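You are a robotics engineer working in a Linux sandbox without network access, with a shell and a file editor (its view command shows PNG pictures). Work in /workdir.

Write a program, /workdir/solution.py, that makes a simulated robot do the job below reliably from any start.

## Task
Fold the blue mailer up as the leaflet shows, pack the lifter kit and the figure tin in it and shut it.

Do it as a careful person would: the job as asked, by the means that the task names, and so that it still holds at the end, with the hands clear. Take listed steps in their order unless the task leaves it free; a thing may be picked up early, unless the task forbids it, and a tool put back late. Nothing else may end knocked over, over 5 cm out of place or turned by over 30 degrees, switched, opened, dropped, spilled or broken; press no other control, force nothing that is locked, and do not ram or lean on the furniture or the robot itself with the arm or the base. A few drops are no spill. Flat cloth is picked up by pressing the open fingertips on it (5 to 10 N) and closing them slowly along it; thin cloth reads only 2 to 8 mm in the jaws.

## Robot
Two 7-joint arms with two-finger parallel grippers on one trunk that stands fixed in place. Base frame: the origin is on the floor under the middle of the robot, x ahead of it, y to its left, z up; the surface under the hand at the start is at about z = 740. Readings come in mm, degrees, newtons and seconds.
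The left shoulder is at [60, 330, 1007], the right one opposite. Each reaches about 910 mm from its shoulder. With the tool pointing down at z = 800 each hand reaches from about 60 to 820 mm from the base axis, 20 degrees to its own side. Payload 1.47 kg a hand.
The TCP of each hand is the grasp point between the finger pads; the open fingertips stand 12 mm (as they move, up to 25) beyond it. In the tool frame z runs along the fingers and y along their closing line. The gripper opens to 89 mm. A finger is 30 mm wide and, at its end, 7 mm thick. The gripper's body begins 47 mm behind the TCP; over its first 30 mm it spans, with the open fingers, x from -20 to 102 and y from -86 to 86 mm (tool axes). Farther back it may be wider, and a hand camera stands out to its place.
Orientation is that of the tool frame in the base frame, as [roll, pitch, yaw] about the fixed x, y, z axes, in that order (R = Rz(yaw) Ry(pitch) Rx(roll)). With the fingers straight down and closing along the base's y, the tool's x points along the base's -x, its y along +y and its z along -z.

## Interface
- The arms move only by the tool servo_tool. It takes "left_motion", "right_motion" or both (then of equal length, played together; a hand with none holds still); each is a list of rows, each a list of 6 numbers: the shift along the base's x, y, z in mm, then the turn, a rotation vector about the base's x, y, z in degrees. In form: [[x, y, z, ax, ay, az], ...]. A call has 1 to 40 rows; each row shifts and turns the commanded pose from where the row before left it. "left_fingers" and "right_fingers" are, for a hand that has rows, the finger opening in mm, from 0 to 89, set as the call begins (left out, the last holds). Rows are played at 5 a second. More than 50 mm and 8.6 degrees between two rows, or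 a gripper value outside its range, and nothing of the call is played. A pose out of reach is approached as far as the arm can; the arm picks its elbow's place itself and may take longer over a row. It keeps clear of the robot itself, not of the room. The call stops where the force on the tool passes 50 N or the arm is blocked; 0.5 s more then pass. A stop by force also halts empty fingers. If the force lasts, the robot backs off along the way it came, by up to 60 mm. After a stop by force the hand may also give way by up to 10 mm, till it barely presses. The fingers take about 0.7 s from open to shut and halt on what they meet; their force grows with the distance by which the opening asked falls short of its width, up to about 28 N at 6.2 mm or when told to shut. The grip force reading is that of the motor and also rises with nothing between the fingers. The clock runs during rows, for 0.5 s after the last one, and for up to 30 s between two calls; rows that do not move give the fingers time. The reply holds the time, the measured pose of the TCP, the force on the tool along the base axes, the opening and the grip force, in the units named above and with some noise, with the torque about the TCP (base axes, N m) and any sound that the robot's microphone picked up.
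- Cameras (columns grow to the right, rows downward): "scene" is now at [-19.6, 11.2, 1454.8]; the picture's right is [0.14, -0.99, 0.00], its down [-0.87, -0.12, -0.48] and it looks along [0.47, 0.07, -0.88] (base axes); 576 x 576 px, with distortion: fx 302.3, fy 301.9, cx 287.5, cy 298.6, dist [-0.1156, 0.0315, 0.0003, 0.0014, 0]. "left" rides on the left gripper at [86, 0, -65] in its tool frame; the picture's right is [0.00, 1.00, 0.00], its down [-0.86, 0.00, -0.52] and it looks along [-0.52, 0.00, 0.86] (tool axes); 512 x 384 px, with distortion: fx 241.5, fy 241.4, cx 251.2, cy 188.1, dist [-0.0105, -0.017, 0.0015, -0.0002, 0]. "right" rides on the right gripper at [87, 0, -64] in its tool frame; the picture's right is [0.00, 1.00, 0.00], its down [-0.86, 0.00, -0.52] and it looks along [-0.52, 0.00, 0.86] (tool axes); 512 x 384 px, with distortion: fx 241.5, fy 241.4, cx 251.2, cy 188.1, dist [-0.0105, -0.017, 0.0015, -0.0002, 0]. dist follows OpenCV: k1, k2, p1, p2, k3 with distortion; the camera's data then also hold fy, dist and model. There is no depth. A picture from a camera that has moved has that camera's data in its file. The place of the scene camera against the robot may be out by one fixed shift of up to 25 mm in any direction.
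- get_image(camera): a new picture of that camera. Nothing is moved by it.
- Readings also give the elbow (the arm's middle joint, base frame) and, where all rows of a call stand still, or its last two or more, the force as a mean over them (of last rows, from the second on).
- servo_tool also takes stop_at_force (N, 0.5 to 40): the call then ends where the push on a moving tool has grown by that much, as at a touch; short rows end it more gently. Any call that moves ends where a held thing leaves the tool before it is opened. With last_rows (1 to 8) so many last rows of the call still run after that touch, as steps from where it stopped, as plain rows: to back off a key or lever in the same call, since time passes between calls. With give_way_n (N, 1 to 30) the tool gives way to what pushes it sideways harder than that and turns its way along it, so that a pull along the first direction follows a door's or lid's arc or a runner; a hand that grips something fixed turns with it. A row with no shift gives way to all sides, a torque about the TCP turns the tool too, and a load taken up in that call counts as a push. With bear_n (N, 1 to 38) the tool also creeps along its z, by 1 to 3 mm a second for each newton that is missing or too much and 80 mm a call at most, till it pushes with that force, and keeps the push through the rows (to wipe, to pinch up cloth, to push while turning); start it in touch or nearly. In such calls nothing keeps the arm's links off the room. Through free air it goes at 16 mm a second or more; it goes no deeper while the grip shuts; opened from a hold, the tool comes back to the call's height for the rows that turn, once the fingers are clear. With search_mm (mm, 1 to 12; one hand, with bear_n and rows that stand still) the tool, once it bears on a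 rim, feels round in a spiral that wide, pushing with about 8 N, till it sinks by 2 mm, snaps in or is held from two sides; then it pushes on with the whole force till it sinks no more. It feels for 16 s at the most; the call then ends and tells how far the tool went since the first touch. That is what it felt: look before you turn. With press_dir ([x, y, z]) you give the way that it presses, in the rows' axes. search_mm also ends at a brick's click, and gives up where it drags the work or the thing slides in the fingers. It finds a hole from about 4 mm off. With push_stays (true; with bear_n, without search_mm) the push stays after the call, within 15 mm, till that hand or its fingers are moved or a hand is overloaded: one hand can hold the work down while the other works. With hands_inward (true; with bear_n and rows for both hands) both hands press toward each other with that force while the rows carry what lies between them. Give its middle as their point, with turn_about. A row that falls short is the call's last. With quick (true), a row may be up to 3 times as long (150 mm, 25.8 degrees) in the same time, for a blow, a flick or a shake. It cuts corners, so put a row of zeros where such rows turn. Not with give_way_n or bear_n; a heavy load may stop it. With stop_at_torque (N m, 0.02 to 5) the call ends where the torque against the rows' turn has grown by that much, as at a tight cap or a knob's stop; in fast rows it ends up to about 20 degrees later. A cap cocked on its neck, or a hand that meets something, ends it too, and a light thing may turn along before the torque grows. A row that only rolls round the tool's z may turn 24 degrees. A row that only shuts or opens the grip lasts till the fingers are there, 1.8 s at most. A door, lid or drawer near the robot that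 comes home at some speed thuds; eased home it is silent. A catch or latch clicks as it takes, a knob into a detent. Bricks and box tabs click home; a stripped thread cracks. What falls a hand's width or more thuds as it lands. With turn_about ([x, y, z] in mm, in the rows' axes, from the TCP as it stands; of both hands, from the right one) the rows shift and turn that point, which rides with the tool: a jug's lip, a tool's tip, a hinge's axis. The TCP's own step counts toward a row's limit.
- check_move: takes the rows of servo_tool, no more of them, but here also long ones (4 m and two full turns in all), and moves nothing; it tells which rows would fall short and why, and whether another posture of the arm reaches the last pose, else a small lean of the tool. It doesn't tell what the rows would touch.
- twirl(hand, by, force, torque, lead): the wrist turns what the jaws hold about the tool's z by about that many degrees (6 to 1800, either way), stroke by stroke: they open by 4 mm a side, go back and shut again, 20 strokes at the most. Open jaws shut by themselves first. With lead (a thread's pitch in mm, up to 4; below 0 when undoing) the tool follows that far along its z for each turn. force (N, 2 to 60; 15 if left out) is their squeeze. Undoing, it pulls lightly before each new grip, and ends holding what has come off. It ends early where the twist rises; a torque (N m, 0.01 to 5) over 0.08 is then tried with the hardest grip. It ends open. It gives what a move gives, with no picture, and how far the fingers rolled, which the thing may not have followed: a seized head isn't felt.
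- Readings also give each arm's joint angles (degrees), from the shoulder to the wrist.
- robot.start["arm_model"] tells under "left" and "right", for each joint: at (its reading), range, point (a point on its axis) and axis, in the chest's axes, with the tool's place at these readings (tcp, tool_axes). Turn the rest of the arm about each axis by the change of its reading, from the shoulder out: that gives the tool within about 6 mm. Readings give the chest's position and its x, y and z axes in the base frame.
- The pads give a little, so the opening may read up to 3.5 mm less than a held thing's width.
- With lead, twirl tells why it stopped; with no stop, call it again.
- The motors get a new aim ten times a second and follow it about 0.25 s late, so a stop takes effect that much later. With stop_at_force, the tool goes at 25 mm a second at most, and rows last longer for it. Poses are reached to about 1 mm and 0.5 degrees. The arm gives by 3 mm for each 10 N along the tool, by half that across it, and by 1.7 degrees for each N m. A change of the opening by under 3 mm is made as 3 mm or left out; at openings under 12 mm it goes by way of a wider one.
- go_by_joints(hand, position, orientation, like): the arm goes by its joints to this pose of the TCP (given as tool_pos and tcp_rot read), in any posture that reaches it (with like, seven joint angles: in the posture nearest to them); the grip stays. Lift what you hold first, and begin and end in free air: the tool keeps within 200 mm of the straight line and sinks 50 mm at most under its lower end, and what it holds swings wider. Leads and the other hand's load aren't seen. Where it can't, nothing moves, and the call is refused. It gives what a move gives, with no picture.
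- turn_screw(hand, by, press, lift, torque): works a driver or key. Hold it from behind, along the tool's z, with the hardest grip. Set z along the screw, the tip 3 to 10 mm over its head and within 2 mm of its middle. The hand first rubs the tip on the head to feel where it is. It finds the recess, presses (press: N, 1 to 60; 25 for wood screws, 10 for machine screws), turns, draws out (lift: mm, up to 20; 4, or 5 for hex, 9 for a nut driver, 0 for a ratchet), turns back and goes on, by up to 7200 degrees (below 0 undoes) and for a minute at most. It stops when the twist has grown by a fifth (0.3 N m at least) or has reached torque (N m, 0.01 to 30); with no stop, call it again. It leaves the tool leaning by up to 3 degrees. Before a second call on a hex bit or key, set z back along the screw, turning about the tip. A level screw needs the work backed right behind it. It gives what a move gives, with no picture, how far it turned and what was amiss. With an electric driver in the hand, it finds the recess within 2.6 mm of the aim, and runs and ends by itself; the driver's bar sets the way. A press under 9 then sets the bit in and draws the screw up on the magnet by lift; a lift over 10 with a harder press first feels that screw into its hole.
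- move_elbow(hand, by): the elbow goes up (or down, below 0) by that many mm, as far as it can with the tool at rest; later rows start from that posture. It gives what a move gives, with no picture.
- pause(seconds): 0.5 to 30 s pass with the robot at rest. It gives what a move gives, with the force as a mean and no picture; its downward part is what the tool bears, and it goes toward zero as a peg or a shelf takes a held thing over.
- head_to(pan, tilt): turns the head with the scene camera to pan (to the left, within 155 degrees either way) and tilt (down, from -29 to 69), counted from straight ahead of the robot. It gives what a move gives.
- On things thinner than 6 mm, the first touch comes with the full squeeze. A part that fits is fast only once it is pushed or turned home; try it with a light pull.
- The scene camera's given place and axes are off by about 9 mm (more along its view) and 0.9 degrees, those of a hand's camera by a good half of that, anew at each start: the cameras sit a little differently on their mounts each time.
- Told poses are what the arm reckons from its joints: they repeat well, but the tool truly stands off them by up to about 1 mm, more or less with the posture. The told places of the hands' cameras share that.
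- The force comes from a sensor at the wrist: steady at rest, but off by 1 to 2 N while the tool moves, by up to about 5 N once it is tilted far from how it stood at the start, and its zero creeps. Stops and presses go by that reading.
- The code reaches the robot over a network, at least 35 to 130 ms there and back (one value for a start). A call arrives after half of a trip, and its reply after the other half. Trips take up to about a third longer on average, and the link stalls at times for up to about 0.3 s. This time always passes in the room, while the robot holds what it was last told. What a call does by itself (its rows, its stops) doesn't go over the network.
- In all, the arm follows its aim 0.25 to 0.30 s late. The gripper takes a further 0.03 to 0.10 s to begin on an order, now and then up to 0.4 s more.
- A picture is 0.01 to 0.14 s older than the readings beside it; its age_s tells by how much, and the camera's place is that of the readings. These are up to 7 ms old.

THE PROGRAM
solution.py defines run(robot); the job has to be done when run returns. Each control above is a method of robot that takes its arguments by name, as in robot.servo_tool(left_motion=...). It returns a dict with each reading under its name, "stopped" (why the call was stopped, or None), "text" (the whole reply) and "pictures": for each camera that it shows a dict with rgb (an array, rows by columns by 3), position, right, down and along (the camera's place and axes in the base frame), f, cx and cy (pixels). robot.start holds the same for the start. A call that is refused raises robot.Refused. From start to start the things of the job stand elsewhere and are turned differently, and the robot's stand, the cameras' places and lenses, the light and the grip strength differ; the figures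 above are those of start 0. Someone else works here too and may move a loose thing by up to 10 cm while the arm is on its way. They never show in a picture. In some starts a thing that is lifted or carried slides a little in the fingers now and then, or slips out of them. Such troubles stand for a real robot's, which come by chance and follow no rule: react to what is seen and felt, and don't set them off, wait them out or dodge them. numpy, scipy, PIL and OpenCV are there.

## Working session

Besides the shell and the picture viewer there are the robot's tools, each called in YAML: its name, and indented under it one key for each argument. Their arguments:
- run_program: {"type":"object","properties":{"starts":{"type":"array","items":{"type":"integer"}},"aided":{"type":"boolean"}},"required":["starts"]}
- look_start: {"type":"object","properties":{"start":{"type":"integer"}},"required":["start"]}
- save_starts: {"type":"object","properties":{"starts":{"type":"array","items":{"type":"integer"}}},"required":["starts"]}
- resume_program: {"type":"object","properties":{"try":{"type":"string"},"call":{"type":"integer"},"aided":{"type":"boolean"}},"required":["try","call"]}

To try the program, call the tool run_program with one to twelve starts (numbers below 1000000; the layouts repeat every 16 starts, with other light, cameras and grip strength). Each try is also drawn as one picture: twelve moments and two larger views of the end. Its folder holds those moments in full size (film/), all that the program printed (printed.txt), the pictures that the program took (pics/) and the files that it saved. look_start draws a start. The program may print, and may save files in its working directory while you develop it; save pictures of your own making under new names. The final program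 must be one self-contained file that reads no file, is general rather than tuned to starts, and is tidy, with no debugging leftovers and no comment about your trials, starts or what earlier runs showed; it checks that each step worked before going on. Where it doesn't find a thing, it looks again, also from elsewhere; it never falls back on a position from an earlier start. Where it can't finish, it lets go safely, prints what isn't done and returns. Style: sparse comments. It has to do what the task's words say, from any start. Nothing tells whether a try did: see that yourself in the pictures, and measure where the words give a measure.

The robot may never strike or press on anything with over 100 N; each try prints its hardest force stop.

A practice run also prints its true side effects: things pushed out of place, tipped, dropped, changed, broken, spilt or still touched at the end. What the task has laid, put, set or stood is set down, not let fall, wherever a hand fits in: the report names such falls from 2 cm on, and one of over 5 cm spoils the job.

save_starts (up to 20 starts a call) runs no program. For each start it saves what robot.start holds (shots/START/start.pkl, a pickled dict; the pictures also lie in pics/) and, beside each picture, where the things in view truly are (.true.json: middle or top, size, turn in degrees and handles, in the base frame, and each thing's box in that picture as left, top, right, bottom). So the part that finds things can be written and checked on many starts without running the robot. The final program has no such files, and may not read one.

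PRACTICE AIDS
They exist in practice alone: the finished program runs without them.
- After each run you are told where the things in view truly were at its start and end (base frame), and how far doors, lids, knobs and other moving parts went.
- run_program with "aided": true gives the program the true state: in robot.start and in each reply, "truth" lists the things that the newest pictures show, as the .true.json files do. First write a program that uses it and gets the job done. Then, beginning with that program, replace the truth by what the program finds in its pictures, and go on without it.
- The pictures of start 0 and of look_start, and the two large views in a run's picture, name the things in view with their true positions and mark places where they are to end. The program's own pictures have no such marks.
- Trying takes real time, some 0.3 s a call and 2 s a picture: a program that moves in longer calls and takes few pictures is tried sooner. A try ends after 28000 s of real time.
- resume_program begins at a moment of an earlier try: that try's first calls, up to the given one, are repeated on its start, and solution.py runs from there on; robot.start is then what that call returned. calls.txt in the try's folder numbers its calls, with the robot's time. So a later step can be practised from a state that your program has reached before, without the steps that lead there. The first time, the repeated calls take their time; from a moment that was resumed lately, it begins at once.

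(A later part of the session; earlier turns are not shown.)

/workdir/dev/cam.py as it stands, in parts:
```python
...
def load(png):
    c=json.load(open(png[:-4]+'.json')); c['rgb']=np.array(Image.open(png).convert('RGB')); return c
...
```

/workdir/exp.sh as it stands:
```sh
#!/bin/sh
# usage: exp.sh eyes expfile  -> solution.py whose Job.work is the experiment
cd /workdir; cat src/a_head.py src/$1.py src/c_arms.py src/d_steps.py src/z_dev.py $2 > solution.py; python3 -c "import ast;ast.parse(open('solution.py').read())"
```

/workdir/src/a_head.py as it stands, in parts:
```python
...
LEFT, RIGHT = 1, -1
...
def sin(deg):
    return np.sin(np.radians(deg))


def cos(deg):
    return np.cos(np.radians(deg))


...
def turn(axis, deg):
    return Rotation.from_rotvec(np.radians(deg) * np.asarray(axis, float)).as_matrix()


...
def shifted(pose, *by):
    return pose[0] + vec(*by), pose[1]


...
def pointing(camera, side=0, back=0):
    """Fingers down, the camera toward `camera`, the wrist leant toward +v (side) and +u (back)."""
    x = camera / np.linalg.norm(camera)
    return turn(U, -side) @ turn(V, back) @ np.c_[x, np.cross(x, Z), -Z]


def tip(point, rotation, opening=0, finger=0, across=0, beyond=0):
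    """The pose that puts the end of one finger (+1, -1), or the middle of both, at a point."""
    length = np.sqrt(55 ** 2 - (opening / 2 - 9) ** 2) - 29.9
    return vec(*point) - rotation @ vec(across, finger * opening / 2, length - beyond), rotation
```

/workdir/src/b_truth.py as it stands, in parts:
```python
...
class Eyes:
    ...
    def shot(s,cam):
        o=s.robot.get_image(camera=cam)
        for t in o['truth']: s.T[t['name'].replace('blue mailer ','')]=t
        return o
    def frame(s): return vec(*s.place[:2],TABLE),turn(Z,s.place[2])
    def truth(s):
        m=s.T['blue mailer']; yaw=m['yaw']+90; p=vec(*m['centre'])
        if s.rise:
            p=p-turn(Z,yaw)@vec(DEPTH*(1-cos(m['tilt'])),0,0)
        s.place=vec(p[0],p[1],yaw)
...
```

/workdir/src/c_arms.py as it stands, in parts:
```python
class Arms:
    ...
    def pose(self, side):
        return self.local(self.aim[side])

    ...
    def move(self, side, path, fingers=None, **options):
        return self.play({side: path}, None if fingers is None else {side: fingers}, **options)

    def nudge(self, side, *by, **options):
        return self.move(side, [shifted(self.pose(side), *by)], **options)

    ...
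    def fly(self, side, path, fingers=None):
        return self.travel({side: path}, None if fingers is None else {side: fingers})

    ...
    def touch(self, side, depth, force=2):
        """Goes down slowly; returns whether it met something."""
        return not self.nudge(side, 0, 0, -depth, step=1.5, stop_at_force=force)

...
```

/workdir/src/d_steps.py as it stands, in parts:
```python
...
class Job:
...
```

```bash
cd /workdir; sed 's/ j\[.*\]//' runs/052*/printed.txt | cut -c1-100 | head -70
```

```text
--- 3 0 2
2 work:699  r[-125.   -30.2   28.1] e[-0.5 -0.2 -0.2] F[ 0.3 -0.3  0.2] w0.0 
3 work:700  r[-124.5  -30.1   24.6] e[0.5 0.2 3. ] F[ 0.  -0.3  0.5] w0.0 touch
4 work:701  r[-124.4  -29.9   24.7] e[0.1 0.1 0.1] F[ 0.  -0.1  0.1] w0.0 
5 work:702  r[-117.8  -29.2   27.2] e[-1.3  0.8  2.6] F[-2.2 -0.7  4.1] w0.0 
6 work:703  r[-115.2  -29.2   27.1] e[-1.7  0.9  2.5] F[-2.3 -0.1  4.2] w0.0 
7 work:704  r[-124.   -30.5   24.7] e[ 0.5 -0.5  0.1] F[ 0.5 -0.2  0.7] w0.0 
[509. 207. -19.]
--- 3 -1 2
9 work:699  r[-124.3  -29.8   28.9] e[0.2 0.2 0.6] F[ 0.2 -0.2  0.2] w0.0 
10 work:700  r[-124.6  -30.5   24.7] e[-0.4 -0.8  2.3] F[ 0.2 -0.3  0.8] w0.0 touch
11 work:701  r[-124.3  -30.    24.7] e[0.3 0.5 1. ] F[-0.3 -0.6  2.2] w0.0 
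12 work:702  r[-119.2  -29.7   24.6] e[-2.6  0.8  0.9] F[-3.3 -0.2  3. ] w0.0 
13 work:703  r[-117.9  -29.8   24.4] e[-4.3  0.7  0.7] F[-5.3 -0.2  3. ] w0.0 
14 work:704  r[-123.9  -30.6   24.4] e[ 0.8 -0.1  0.7] F[ 1.5 -0.3  2.7] w0.0 
[510. 206. -19.]
--- 3 0.7 2
16 work:699  r[-124.6  -29.9   28.7] e[-0.1  0.1  0.4] F[ 0.2 -0.2  0.2] w0.0 
17 work:700  r[-124.7  -30.    24.6] e[-0.2 -0.2  2.4] F[ 0.2 -0.2  0.6] w0.0 touch
18 work:701  r[-124.7  -29.9   24.6] e[-0.   0.1 -0.7] F[ 0.1 -0.2  0.4] w0.0 
19 work:702  r[-117.3  -29.2   27.3] e[-0.6  0.9  2. ] F[-1.9 -0.   3.1] w0.0 
20 work:703  r[-114.7  -28.9   27.1] e[-1.   1.1  1.8] F[-1.8 -0.2  3.5] w0.0 
21 work:704  r[-124.4  -29.6   25.2] e[ 0.3  0.4 -0.1] F[0.5 0.3 0.3] w0.0 
[510. 206. -19.]
--- 3 1.4 2
23 work:699  r[-124.2  -30.1   28.7] e[ 0.2 -0.1  0.4] F[ 0.1 -0.2  0.2] w0.0 
24 work:700  r[-124.8  -29.7   24.5] e[-0.7  0.4  2.3] F[ 0.2 -0.2  0.3] w0.0 touch
25 work:701  r[-123.7  -29.5   25.9] e[1.1 0.2 0. ] F[ 0.1 -0.2  0.4] w0.0 
26 work:702  r[-116.3  -29.8   27.7] e[ 0.5 -0.1  1.8] F[-1.   0.2  2.5] w0.0 
27 work:703  r[-113.8  -29.7   27.4] e[ 0.  -0.   1.5] F[-2.  -0.8  4.2] w0.0 
28 work:704  r[-124.2  -30.5   25. ] e[ 0.6 -0.8 -0.9] F[ 0.3 -0.1  0.2] w0.0 
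[510. 206. -19.]
--- 6 0 2
30 work:699  r[-122.8  -30.6   28.1] e[ 0.3 -0.6 -0.1] F[ 0.3 -0.1  0.1] w0.0 
31 work:700  r[-123.   -30.3   24.8] e[-0.2  0.3  3.2] F[ 0.3 -0.3  0.6] w0.0 touch
32 work:701  r[-123.   -30.2   24.9] e[0.1 0.1 0.1] F[ 0.3 -0.2  0.3] w0.0 
33 work:702  r[-116.2  -29.5   27. ] e[-1.2  0.9  2.2] F[-2.1 -0.5  3.7] w0.0 
34 work:703  r[-113.9  -29.3   27.1] e[-1.8  1.   2.3] F[-2.4 -0.1  4.3] w0.0 
35 work:704  r[-123.2  -30.4   24.6] e[-0.2 -0.1 -0.2] F[ 0.3 -0.6  0.9] w0.0 
[510. 206. -19.]
--- 6 1 2
37 work:699  r[-123.   -30.4   28.8] e[ 0.2 -0.4  0.6] F[ 0.3 -0.5  0.1] w0.0 
38 work:700  r[-123.3  -30.6   24.6] e[-0.3 -0.2  2.3] F[ 0.3 -0.1  0.5] w0.0 touch
39 work:701  r[-122.4  -30.4   25.8] e[0.9 0.2 0.2] F[ 0.2 -0.3  0.3] w0.0 
40 work:702  r[-115.7  -29.4   27.3] e[-0.5  1.2  1.7] F[-1.8 -0.4  3.2] w0.0 
41 work:703  r[-112.7  -29.4   27.6] e[-0.4  1.2  2. ] F[-1.5  0.3  2.8] w0.0 
42 work:704  r[-123.2  -31.1   25.3] e[ 0.1 -0.5 -0.3] F[ 0.2 -0.3  0.1] w0.0 
[510. 206. -19.]
--- 0 0 2
44 work:699  r[-125.4  -30.1   28.4] e[ 0.3 -0.1  0. ] F[0.1 0.  0.1] w0.0 
45 work:700  r[-125.8  -29.7   24.4] e[-0.4  0.4  2.5] F[-0.5 -0.2  1.2] w0.0 touch
46 work:701  r[-125.8  -29.7   24.4] e[0. 0. 0.] F[-0.4  0.1  1.3] w0.0 
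47 work:702  r[-120.   -29.9   24.5] e[-2.2 -0.2  0.1] F[-4.  -0.7  1.2] w0.0 
48 work:703  r[-119.6  -29.5   24.3] e[-4.8  0.2 -0.1] F[-5.5 -1.   1.3] w0.0 
49 work:704  r[-125.4  -30.4   24.6] e[ 0.4 -0.7  0.2] F[ 0.1 -0.1  0.2] w0.0 
[511. 206. -19.]
--- 10 0 2
51 work:699  r[-121.7  -30.2   28.5] e[-0.2 -0.2  0.5] F[ 0.2 -0.   0.5] w0.0 
52 work:700  r[-121.2  -29.8   24.7] e[0.5 0.4 2.7] F[ 0.2 -0.3  0.5] w0.0 touch
53 work:701  r[-121.   -29.8   24.7] e[ 0.2 -0.   0. ] F[ 0.3 -0.3  0.3] w0.0 
54 work:702  r[-116.7  -30.2   24.9] e[-3.5 -0.5  0.2] F[-4.4 -1.2  1.1] w0.0 
55 work:703  r[-115.9  -30.2   24.7] e[-5.7 -0.4  0. ] F[-5.9 -0.6  1.2] w0.0 
56 work:704  r[-121.3  -30.5   24.9] e[-0.1 -0.8  0.2] F[ 0.4 -0.1  0.2] w0.0 
[512. 206. -19.]
--- 3 0 0.7
58 work:699  r[-125.   -30.9   28.1] e[-0.5 -0.9 -0.2] F[ 0.3 -0.1  0. ] w0.0 
59 work:700  r[-124.8  -31.    24.7] e[ 0.2 -0.2  3.1] F[ 0.3 -0.1  0.6] w0.0 touch
60 work:701  r[-124.8  -31.1   24.7] e[ 0.  -0.1  0. ] F[ 0.2 -0.3  0.3] w0.0 
61 work:702  r[-117.4  -29.8   27.1] e[-0.6  1.2  2.4] F[-1.6  0.2  3.9] w0.0 
62 work:703  r[-114.3  -29.4   27.5] e[-0.5  1.6  2.8] F[-2.1  0.   4.2] w0.0 
```

```bash
cd /workdir; cat > dev/x2.py <<'E'

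def work(self):
    arms=self.arms
    def upd():
        self.eyes.shot('scene'); self.eyes.truth(); arms.origin,arms.axes=self.eyes.frame(); print(self.eyes.place,self.eyes.T['blue mailer']['tilt'],self.eyes.T['front wall']['now'])
    upd(); reach=166.2
    arms.nudge(RIGHT,0,0,20)
    for tilt,dz,lift in ((-3,0,0),(-3,0.8,0),(-6,0,0),(-3,-1,1)):
        print('---',tilt,dz)
        R=turn(V,tilt)@pointing(V)
        start=tip((-114.7-5,-30,4),R,85,-1)
        arms.fly(RIGHT,[shifted(start,0,0,8),start],85)
        arms.touch(RIGHT,6.5,1.5)
        arms.nudge(RIGHT,0,0,dz)
        arms.nudge(RIGHT,6,0,0,step=2)
        arms.nudge(RIGHT,3,0,0,step=1)
        if not lift: arms.nudge(RIGHT,-9,0,0,step=4)
        else:
            foot=arms.pose(RIGHT)
            for aa in (np.r_[0.3, 0.7, 1.2, 2:5],np.r_[5:12],np.r_[12:24],np.r_[24:36]):
                arms.move(RIGHT, [shifted(foot, reach * (1 - cos(a)) + 0.6 * np.sqrt(a), 0, reach * sin(a)) for a in aa], step=8)
                self.eyes.shot('right'); print(self.eyes.T['blue mailer']['tilt'],self.eyes.T['front wall']['now'])
        upd()
Job.work=work
E
./exp.sh b_truth dev/x2.py
```

```text
(no output)
```

resume_program:
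  try: "050_start5"
  call: 33
  aided: true

```text
start 5: the program ran to its end; ended at 94 s after 37 calls; force stops 0; side effects: swap box front is still touched; swap box back is still touched; picture: runs/053_start5/film.png
truly, at the start (base frame, mm): blue mailer middle [508.0, 207.0, 741.0], turned -109.0 degrees; lifter kit middle [552.0, -245.0, 759.0], turned -133.0 degrees; blue mailer inside top [512.0, 206.0, 743.0], turned -109.0 degrees; figure tin middle [482.0, -173.0, 758.0], turned -140.0 degrees; swap goods board middle [517.0, -209.0, 745.0], turned -136.0 degrees; blue mailer front wall middle [430.0, 234.0, 741.0], turned to 0.0 degrees (shut 90.0, open 0.0); blue mailer right front ear middle [396.0, 132.0, 741.0], turned to -0.0 degrees (shut 90.0, open 0.0); blue mailer right outer wall middle [469.0, 94.0, 741.0], turned to -0.0 degrees (shut 90.0, open 0.0); blue mailer left front ear middle [466.0, 336.0, 741.0], turned to -0.0 degrees (shut 90.0, open 0.0); blue mailer right wall top middle [458.0, 61.0, 741.0], turned to -0.0 degrees (shut 90.0, open 0.0); blue mailer back wall middle [587.0, 180.0, 741.0], turned to -0.0 degrees (shut 90.0, open 0.0); blue mailer right inner wall middle [446.0, 29.0, 741.0], turned to -0.0 degrees (shut 90.0, open 0.0); blue mailer left outer wall middle [547.0, 321.0, 741.0], turned to -0.0 degrees (shut 90.0, open 0.0); blue mailer right back ear middle [550.0, 79.0, 741.0], turned to 0.0 degrees (shut 90.0, open 0.0); blue mailer left wall top middle [558.0, 354.0, 741.0], turned to -0.0 degrees (shut 90.0, open 0.0); blue mailer left back ear middle [620.0, 283.0, 741.0], turned to 0.0 degrees (shut 90.0, open 0.0)
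truly, at the end (base frame, mm): blue mailer middle [520.0, 203.0, 769.0], turned -109.0 degrees; lifter kit middle [552.0, -245.0, 759.0], turned -133.0 degrees; blue mailer inside top [524.0, 202.0, 768.0], turned -109.0 degrees; figure tin middle [482.0, -173.0, 758.0], turned -140.0 degrees; blue mailer back wall middle [591.0, 178.0, 742.0], turned to 31.5 degrees (shut 90.0, open 0.0); blue mailer front wall middle [456.0, 226.0, 817.0], turned to 8.5 degrees (shut 90.0, open 0.0); blue mailer lid middle [668.0, 152.0, 742.0], turned to 1.0 degrees (shut 90.0, open 0.0); blue mailer right front ear middle [422.0, 124.0, 816.0], turned to 0.0 degrees (shut 90.0, open 0.0); blue mailer right back ear middle [554.0, 77.0, 742.0], turned to 0.0 degrees (shut 90.0, open 0.0); blue mailer left back ear middle [625.0, 280.0, 742.0], turned to 0.0 degrees (shut 90.0, open 0.0); blue mailer right lid wing middle [634.0, 57.0, 742.0], turned to 0.1 degrees (shut 90.0, open 0.0); blue mailer left lid wing middle [701.0, 246.0, 742.0], turned to 0.1 degrees (shut 90.0, open 0.0); blue mailer right outer wall middle [480.0, 90.0, 769.0], turned to 0.0 degrees (shut 90.0, open 0.0); blue mailer left front ear middle [493.0, 327.0, 816.0], turned to 0.0 degrees (shut 90.0, open 0.0); blue mailer tuck flap middle [741.0, 126.0, 743.0], turned to -0.0 degrees (shut 90.0, open 0.0); blue mailer left outer wall middle [559.0, 317.0, 769.0], turned to 0.0 degrees (shut 90.0, open 0.0)
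truly, parts that move: blue mailer front wall turns from 90 (shut) to 0 (open) degrees: 0 at the start, 0 to 8.5 on the way, 8.5 at the end; blue mailer right front ear turns from 90 (shut) to 0 (open) degrees: -0 at the start, -0 to -0 on the way, 0 at the end; blue mailer right outer wall turns from 90 (shut) to 0 (open) degrees: -0 at the start, -0 to -0 on the way, 0 at the end; blue mailer left front ear turns from 90 (shut) to 0 (open) degrees: -0 at the start, -0 to -0 on the way, 0 at the end; blue mailer right wall top turns from 90 (shut) to 0 (open) degrees: -0 at the start, -0 to -0 on the way, -0 at the end; blue mailer back wall turns from 90 (shut) to 0 (open) degrees: -0 at the start, -0 to 31.5 on the way, 31.5 at the end; blue mailer right inner wall turns from 90 (shut) to 0 (open) degrees: -0 at the start, -0 to -0 on the way, -0 at the end; blue mailer left outer wall turns from 90 (shut) to 0 (open) degrees: -0 at the start, -0 to -0 on the way, 0 at the end
54  146   80   30   55  -31] 
25 work:703  r[-77.2 -30.1  16.6] e[0.3 0.3 2.9] F[-0.2 -0.3  0.5] w84.8 j[-100  -55  146   79   30   54  -31] touch
26 work:704  r[-77.1 -29.8  16.5] e[0.1 0.3 0.9] F[-0.   0.1  1.8] w84.8 j[-100  -55  146   79   30   54  -31] 
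27 work:705  r[-72.4 -30.1  16. ] e[-1.2 -0.   0.4] F[-2.3  0.9  2.3] w85.8 j[-100  -55  146   79   31   54  -31] 
28 work:706  r[-71.9 -30.2  15.7] e[-3.7 -0.1  0.1] F[-5.3 -0.5  2.2] w86.1 j[-101  -55  146   79   31   55  -32] 
29 work:711  r[-71.  -30.7  25.8] e[-4.4 -0.6 -1.4] F[-4.8  0.1  0. ] w85.8 j[-100  -54  145   79   30   56  -32] 
3 1.0
31 work:711  r[-68.3 -30.8  45.7] e[-5.1 -0.7 -1.6] F[-6.7 -0.7  0.3] w86.1 j[-100  -53  144   78   30   58  -32] 
9 3.7
33 work:711  r[-58.2 -30.3  80.1] e[-6.1 -0.2 -0.4] F[-8.4 -1.4  1.6] w86.7 j[-101  -51  143   76   29   62  -32] 
18 7.8
35 work:711  r[-39.6 -29.5 111.2] e[-4.9  0.6  0.3] F[-6.4 -0.8  2.5] w86.4 j[-103  -50  142   72   29   67  -33] 
32 8.5
[520. 203. -19.] 32 8.5
............................................................................................................................................................................................................................................................................................................................................................................................................................................................................................................................................................................................................................................................................................................................................................................................................................................................................................................................................................................................................................................................................................................................................................................................................................................................................................................................................................................................................................................................................................................................................................
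```

```bash
cd /workdir; sed 's/ j\[.*\]//' runs/053*/printed.txt | cut -c1-100 | head -70
```

```text
[509. 207. -19.] 0 -0.0
2 work:697  r[-100.2  -30.6   55.5] e[-0.3 -0.   0.4] F[0.1 0.  0.1] w0.0 
--- -3 0
3 work:702  r[-78.3 -29.8  20.3] e[-0.3  0.2  0.4] F[-0.7  0.2  0.7] w84.8 
4 work:703  r[-78.3 -30.3  16.2] e[-0.  -0.5  2.4] F[ 0.1 -0.1  0.5] w84.8 touch
5 work:704  r[-78.3 -30.3  16.3] e[0.  0.  0.1] F[-0.1 -0.   0.4] w84.8 
6 work:705  r[-72.8 -30.1  16.1] e[-0.5  0.2 -0.1] F[-1.3 -0.8  0.2] w84.8 
7 work:706  r[-70.7 -29.9  16. ] e[-1.4  0.5 -0.2] F[-3.3 -0.4  0.4] w85.1 
8 work:707  r[-77.9 -29.4  16.6] e[0.4 1.  0.4] F[0.  0.  0.4] w84.8 
[510. 206. -19.] 0 -0.0
--- -3 0.8
10 work:702  r[-77.4 -28.9  20.6] e[0.6 1.1 0.7] F[-0.3  0.1  1. ] w84.8 
11 work:703  r[-78.1 -29.5  16.6] e[-0.7 -0.7  2.5] F[0.1 0.  0.7] w84.8 touch
12 work:704  r[-77.8 -29.4  17.9] e[0.4 0.1 0.5] F[-0.1 -0.   0.4] w84.8 
13 work:705  r[-72.  -30.   17.7] e[ 0.2 -0.4  0.3] F[-0.5  0.2  1.6] w84.8 
14 work:706  r[-70.2 -29.5  18.3] e[-1.1  0.1  0.9] F[-1.9 -1.   3.9] w85.8 
15 work:707  r[-77.7 -29.7  17.1] e[ 0.5 -0.2 -0.3] F[ 0.1 -0.1  0.5] w84.8 
[510. 206. -19.] 0 -0.0
--- -6 0
17 work:702  r[-78.5 -30.1  22.3] e[ 0.4 -0.1  0.2] F[-0.3  0.1  0.1] w84.8 
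18 work:703  r[-79.  -29.9  18.9] e[-0.5  0.2  3.1] F[-0.4 -0.   0.4] w84.8 touch
19 work:704  r[-78.9 -29.9  18.9] e[0.1 0.  0. ] F[-0.3 -0.1  0.3] w84.8 
20 work:705  r[-73.2 -29.8  18.4] e[-0.2  0.1 -0.5] F[-2.   0.8  0.1] w85.1 
21 work:706  r[-72.3 -30.   18.4] e[-2.3 -0.  -0.5] F[-4.3 -0.   0.4] w85.8 
22 work:707  r[-78.4 -29.9  19. ] e[0.5 0.1 0.1] F[-0.1 -0.   0.2] w84.8 
[511. 206. -19.] 0 -0.0
--- -3 -1
24 work:702  r[-77.5 -30.4  20.2] e[ 0.4 -0.4  0.3] F[-0.2 -0.1  0.3] w84.8 
25 work:703  r[-77.2 -30.1  16.6] e[0.3 0.3 2.9] F[-0.2 -0.3  0.5] w84.8 touch
26 work:704  r[-77.1 -29.8  16.5] e[0.1 0.3 0.9] F[-0.   0.1  1.8] w84.8 
27 work:705  r[-72.4 -30.1  16. ] e[-1.2 -0.   0.4] F[-2.3  0.9  2.3] w85.8 
28 work:706  r[-71.9 -30.2  15.7] e[-3.7 -0.1  0.1] F[-5.3 -0.5  2.2] w86.1 
29 work:711  r[-71.  -30.7  25.8] e[-4.4 -0.6 -1.4] F[-4.8  0.1  0. ] w85.8 
3 1.0
31 work:711  r[-68.3 -30.8  45.7] e[-5.1 -0.7 -1.6] F[-6.7 -0.7  0.3] w86.1 
9 3.7
33 work:711  r[-58.2 -30.3  80.1] e[-6.1 -0.2 -0.4] F[-8.4 -1.4  1.6] w86.7 
18 7.8
35 work:711  r[-39.6 -29.5 111.2] e[-4.9  0.6  0.3] F[-6.4 -0.8  2.5] w86.4 
32 8.5
[520. 203. -19.] 32 8.5
....................................................................................................
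```

```bash
cd /workdir; cat > dev/fake.py <<'E'
"""Kinematic stand-in for the robot."""
import sys, pickle, numpy as np, math
from scipy.spatial.transform import Rotation as Rot
np.set_printoptions(precision=0,suppress=True,linewidth=220)
S=pickle.load(open('/workdir/shots/0/start.pkl','rb')); M=S['arm_model']
LO,HI=np.array(M['left']['range']).T
class Chain:
    def __init__(s,h):
        m=M[h]; s.a=np.array(m['axis']); s.a/=np.linalg.norm(s.a,axis=1)[:,None]; s.p=np.array(m['point'])+[0,0,1007]; s.at=np.array(m['at'])
        s.K=np.array([np.cross(np.eye(3),a) for a in s.a]); s.K2=s.K@s.K; s.tcp=np.array(m['tcp'])+[0,0,1007]; s.R=np.array(m['tool_axes']).T
        s.d=np.diff(np.vstack([s.p,s.tcp]),axis=0)
    def fk(s,q):
        t=np.radians(q-s.at); Rs=np.eye(3)+np.sin(t)[:,None,None]*s.K+(1-np.cos(t))[:,None,None]*s.K2
        for i in range(1,7): Rs[i]=Rs[i-1]@Rs[i]
        P=np.vstack([s.p[0],s.p[0]+np.cumsum((Rs@s.d[:,:,None])[...,0],0)]); A=(Rs@s.a[:,:,None])[...,0]
        return P,A,Rs[6]@s.R
    def jac(s,q,p,R):
        P,A,b=s.fk(q); D=R@b.T; d=P[7]-P[:7]
        e=np.r_[p-P[7],150*(D[2,1]-D[1,2]),150*(D[0,2]-D[2,0]),150*(D[1,0]-D[0,1])]
        J=np.array([A[:,1]*d[:,2]-A[:,2]*d[:,1],A[:,2]*d[:,0]-A[:,0]*d[:,2],A[:,0]*d[:,1]-A[:,1]*d[:,0],*(300*A.T)])*(math.pi/180)
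        return e,J
    def ik(s,q,p,R,n=12,tol=0.5):
        q=np.array(q,float)
        for _ in range(n):
            e,J=s.jac(q,p,R); err=np.linalg.norm(e)
            if err<tol: break
            for _ in range(3):
                d=J.T@np.linalg.solve(J@J.T+0.02*np.eye(6),e); bad=((q<=LO+1e-6)&(d<0))|((q>=HI-1e-6)&(d>0))
                if not bad.any(): break
                J=J*~bad
            q=np.clip(q+d*min(1,15/max(1e-9,np.abs(d).max())),LO,HI)
        return q,err
    def null(s,q):
        P,A,R=s.fk(q); return np.linalg.svd(s.jac(q,P[7],R)[1])[2][-1],P,R
C={h:Chain(h) for h in('left','right')}
def swivel(h,P):
    Sh,E,W=P[0],P[3],P[5]; a=(W-Sh)/np.linalg.norm(W-Sh); up=np.array([0,0,1])-a*a[2]; up/=np.linalg.norm(up); e=E-Sh; out=np.cross(up,a)*(1 if h=='left' else -1)
    return math.degrees(math.atan2(e@out,e@up))
def cloud(P,R):
    t=np.linspace(0,1,6)[:,None]; fl=P[7]-150*R[:,2]
    return np.vstack([P[0]+t*[0,0,-260],P[0]+t*(P[3]-P[0]),P[3]+t*(P[5]-P[3]),P[6]+t*(fl-P[6])])
class Fake:
    class Refused(Exception): pass
    def __init__(s,q0=None):
        s.q={h:np.array(S[h+'_joint angles']) for h in C}; s.w={h:89 for h in C}; s.cmd={}
        for h in C: P,A,R=C[h].fk(s.q[h]); s.cmd[h]=(P[7],R)
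        s.log=[]; s.start=s.reply(); s.rows=0
    def reply(s,stopped=None,text=''):
        o=dict(stopped=stopped,text=text,heard='click')
        for h in C:
            P,A,R=C[h].fk(s.q[h])
            o.update({h+'_tool_pos':P[7],h+'_tcp_rot':Rot.from_matrix(R).as_euler('xyz',degrees=True),h+'_ft_force':np.zeros(3),h+'_gripper_width':s.w[h],h+'_joint angles':s.q[h].copy(),h+'_elbow':P[3]})
        return o
    def where(s):
        f=sys._getframe(2); w=[]
        while f:
            if f.f_locals.get('self').__class__.__name__=='Job': w.append(f'{f.f_code.co_name}:{f.f_lineno}')
            f=f.f_back
        return '<'.join(w[:2])
    def servo_tool(s,**kw):
        w=s.where(); hs=[h for h in C if h+'_motion' in kw]; n=len(kw[hs[0]+'_motion']); s.rows+=n
        for h in hs:
            if h+'_fingers' in kw: s.w[h]=kw[h+'_fingers']
        for k in range(n):
            errs={}
            for h in hs:
                r=np.array(kw[h+'_motion'][k]); assert np.linalg.norm(r[:3])<=50 and np.linalg.norm(r[3:])<=8.6
                m=2 if np.linalg.norm(r)>15 else 1; D=Rot.from_rotvec(np.radians(r[3:])/m).as_matrix(); q0=s.q[h]
                for _ in range(m):
                    s.cmd[h]=(s.cmd[h][0]+r[:3]/m,D@s.cmd[h][1]); s.q[h],errs[h]=C[h].ik(s.q[h],*s.cmd[h])
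                errs[h]=(errs[h],np.abs(s.q[h]-q0).max())
            F={h:C[h].fk(s.q[h]) for h in C}; a,b=(cloud(F[h][0],F[h][2]) for h in C)
            gap=np.sqrt(((a[:,None]-b[None])**2).sum(-1).min())
            for h in hs: s.log.append((w,h,errs[h][0],s.q[h].copy(),swivel(h,F[h][0]),gap,errs[h][1],F[h][0][3]))
        for h in hs:
            if errs[h][0]>3:
                P,A,R=F[h]; s.cmd[h]=(P[7],R); return s.reply(text='out of reach')
        return s.reply()
    def pause(s,seconds): return s.reply()
    def move_elbow(s,hand,by):
        c=C[hand]; q=s.q[hand]; z0=c.fk(q)[0][3][2]
        for _ in range(120):
            nv,P,R=c.null(q); need=z0+by-P[3][2]; g=c.fk(q+nv)[0][3][2]-P[3][2]
            if abs(need)<3: break
            x,err=c.ik(q+nv*np.clip(need/g,-3,3),*s.cmd[hand])
            if err>1: break
            q=x
        s.q[hand]=q; return s.reply()
    def go_by_joints(s,hand,position,orientation,like):
        c=C[hand]; p=np.array(position); R=Rot.from_euler('xyz',orientation,degrees=True).as_matrix(); q,err=c.ik(like,p,R,60)
        for _ in range(30):
            nv=c.null(q)[0]; q,err=c.ik(q+nv*np.clip(nv@(like-q),-5,5),p,R)
        s.q[hand]=q; s.cmd[hand]=(p,R); return s.reply()
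E
python3 - <<'E'
s=open('/workdir/src/d_steps.py').read()
print(s.count('raise Failed'))
E
```

```text
6
```

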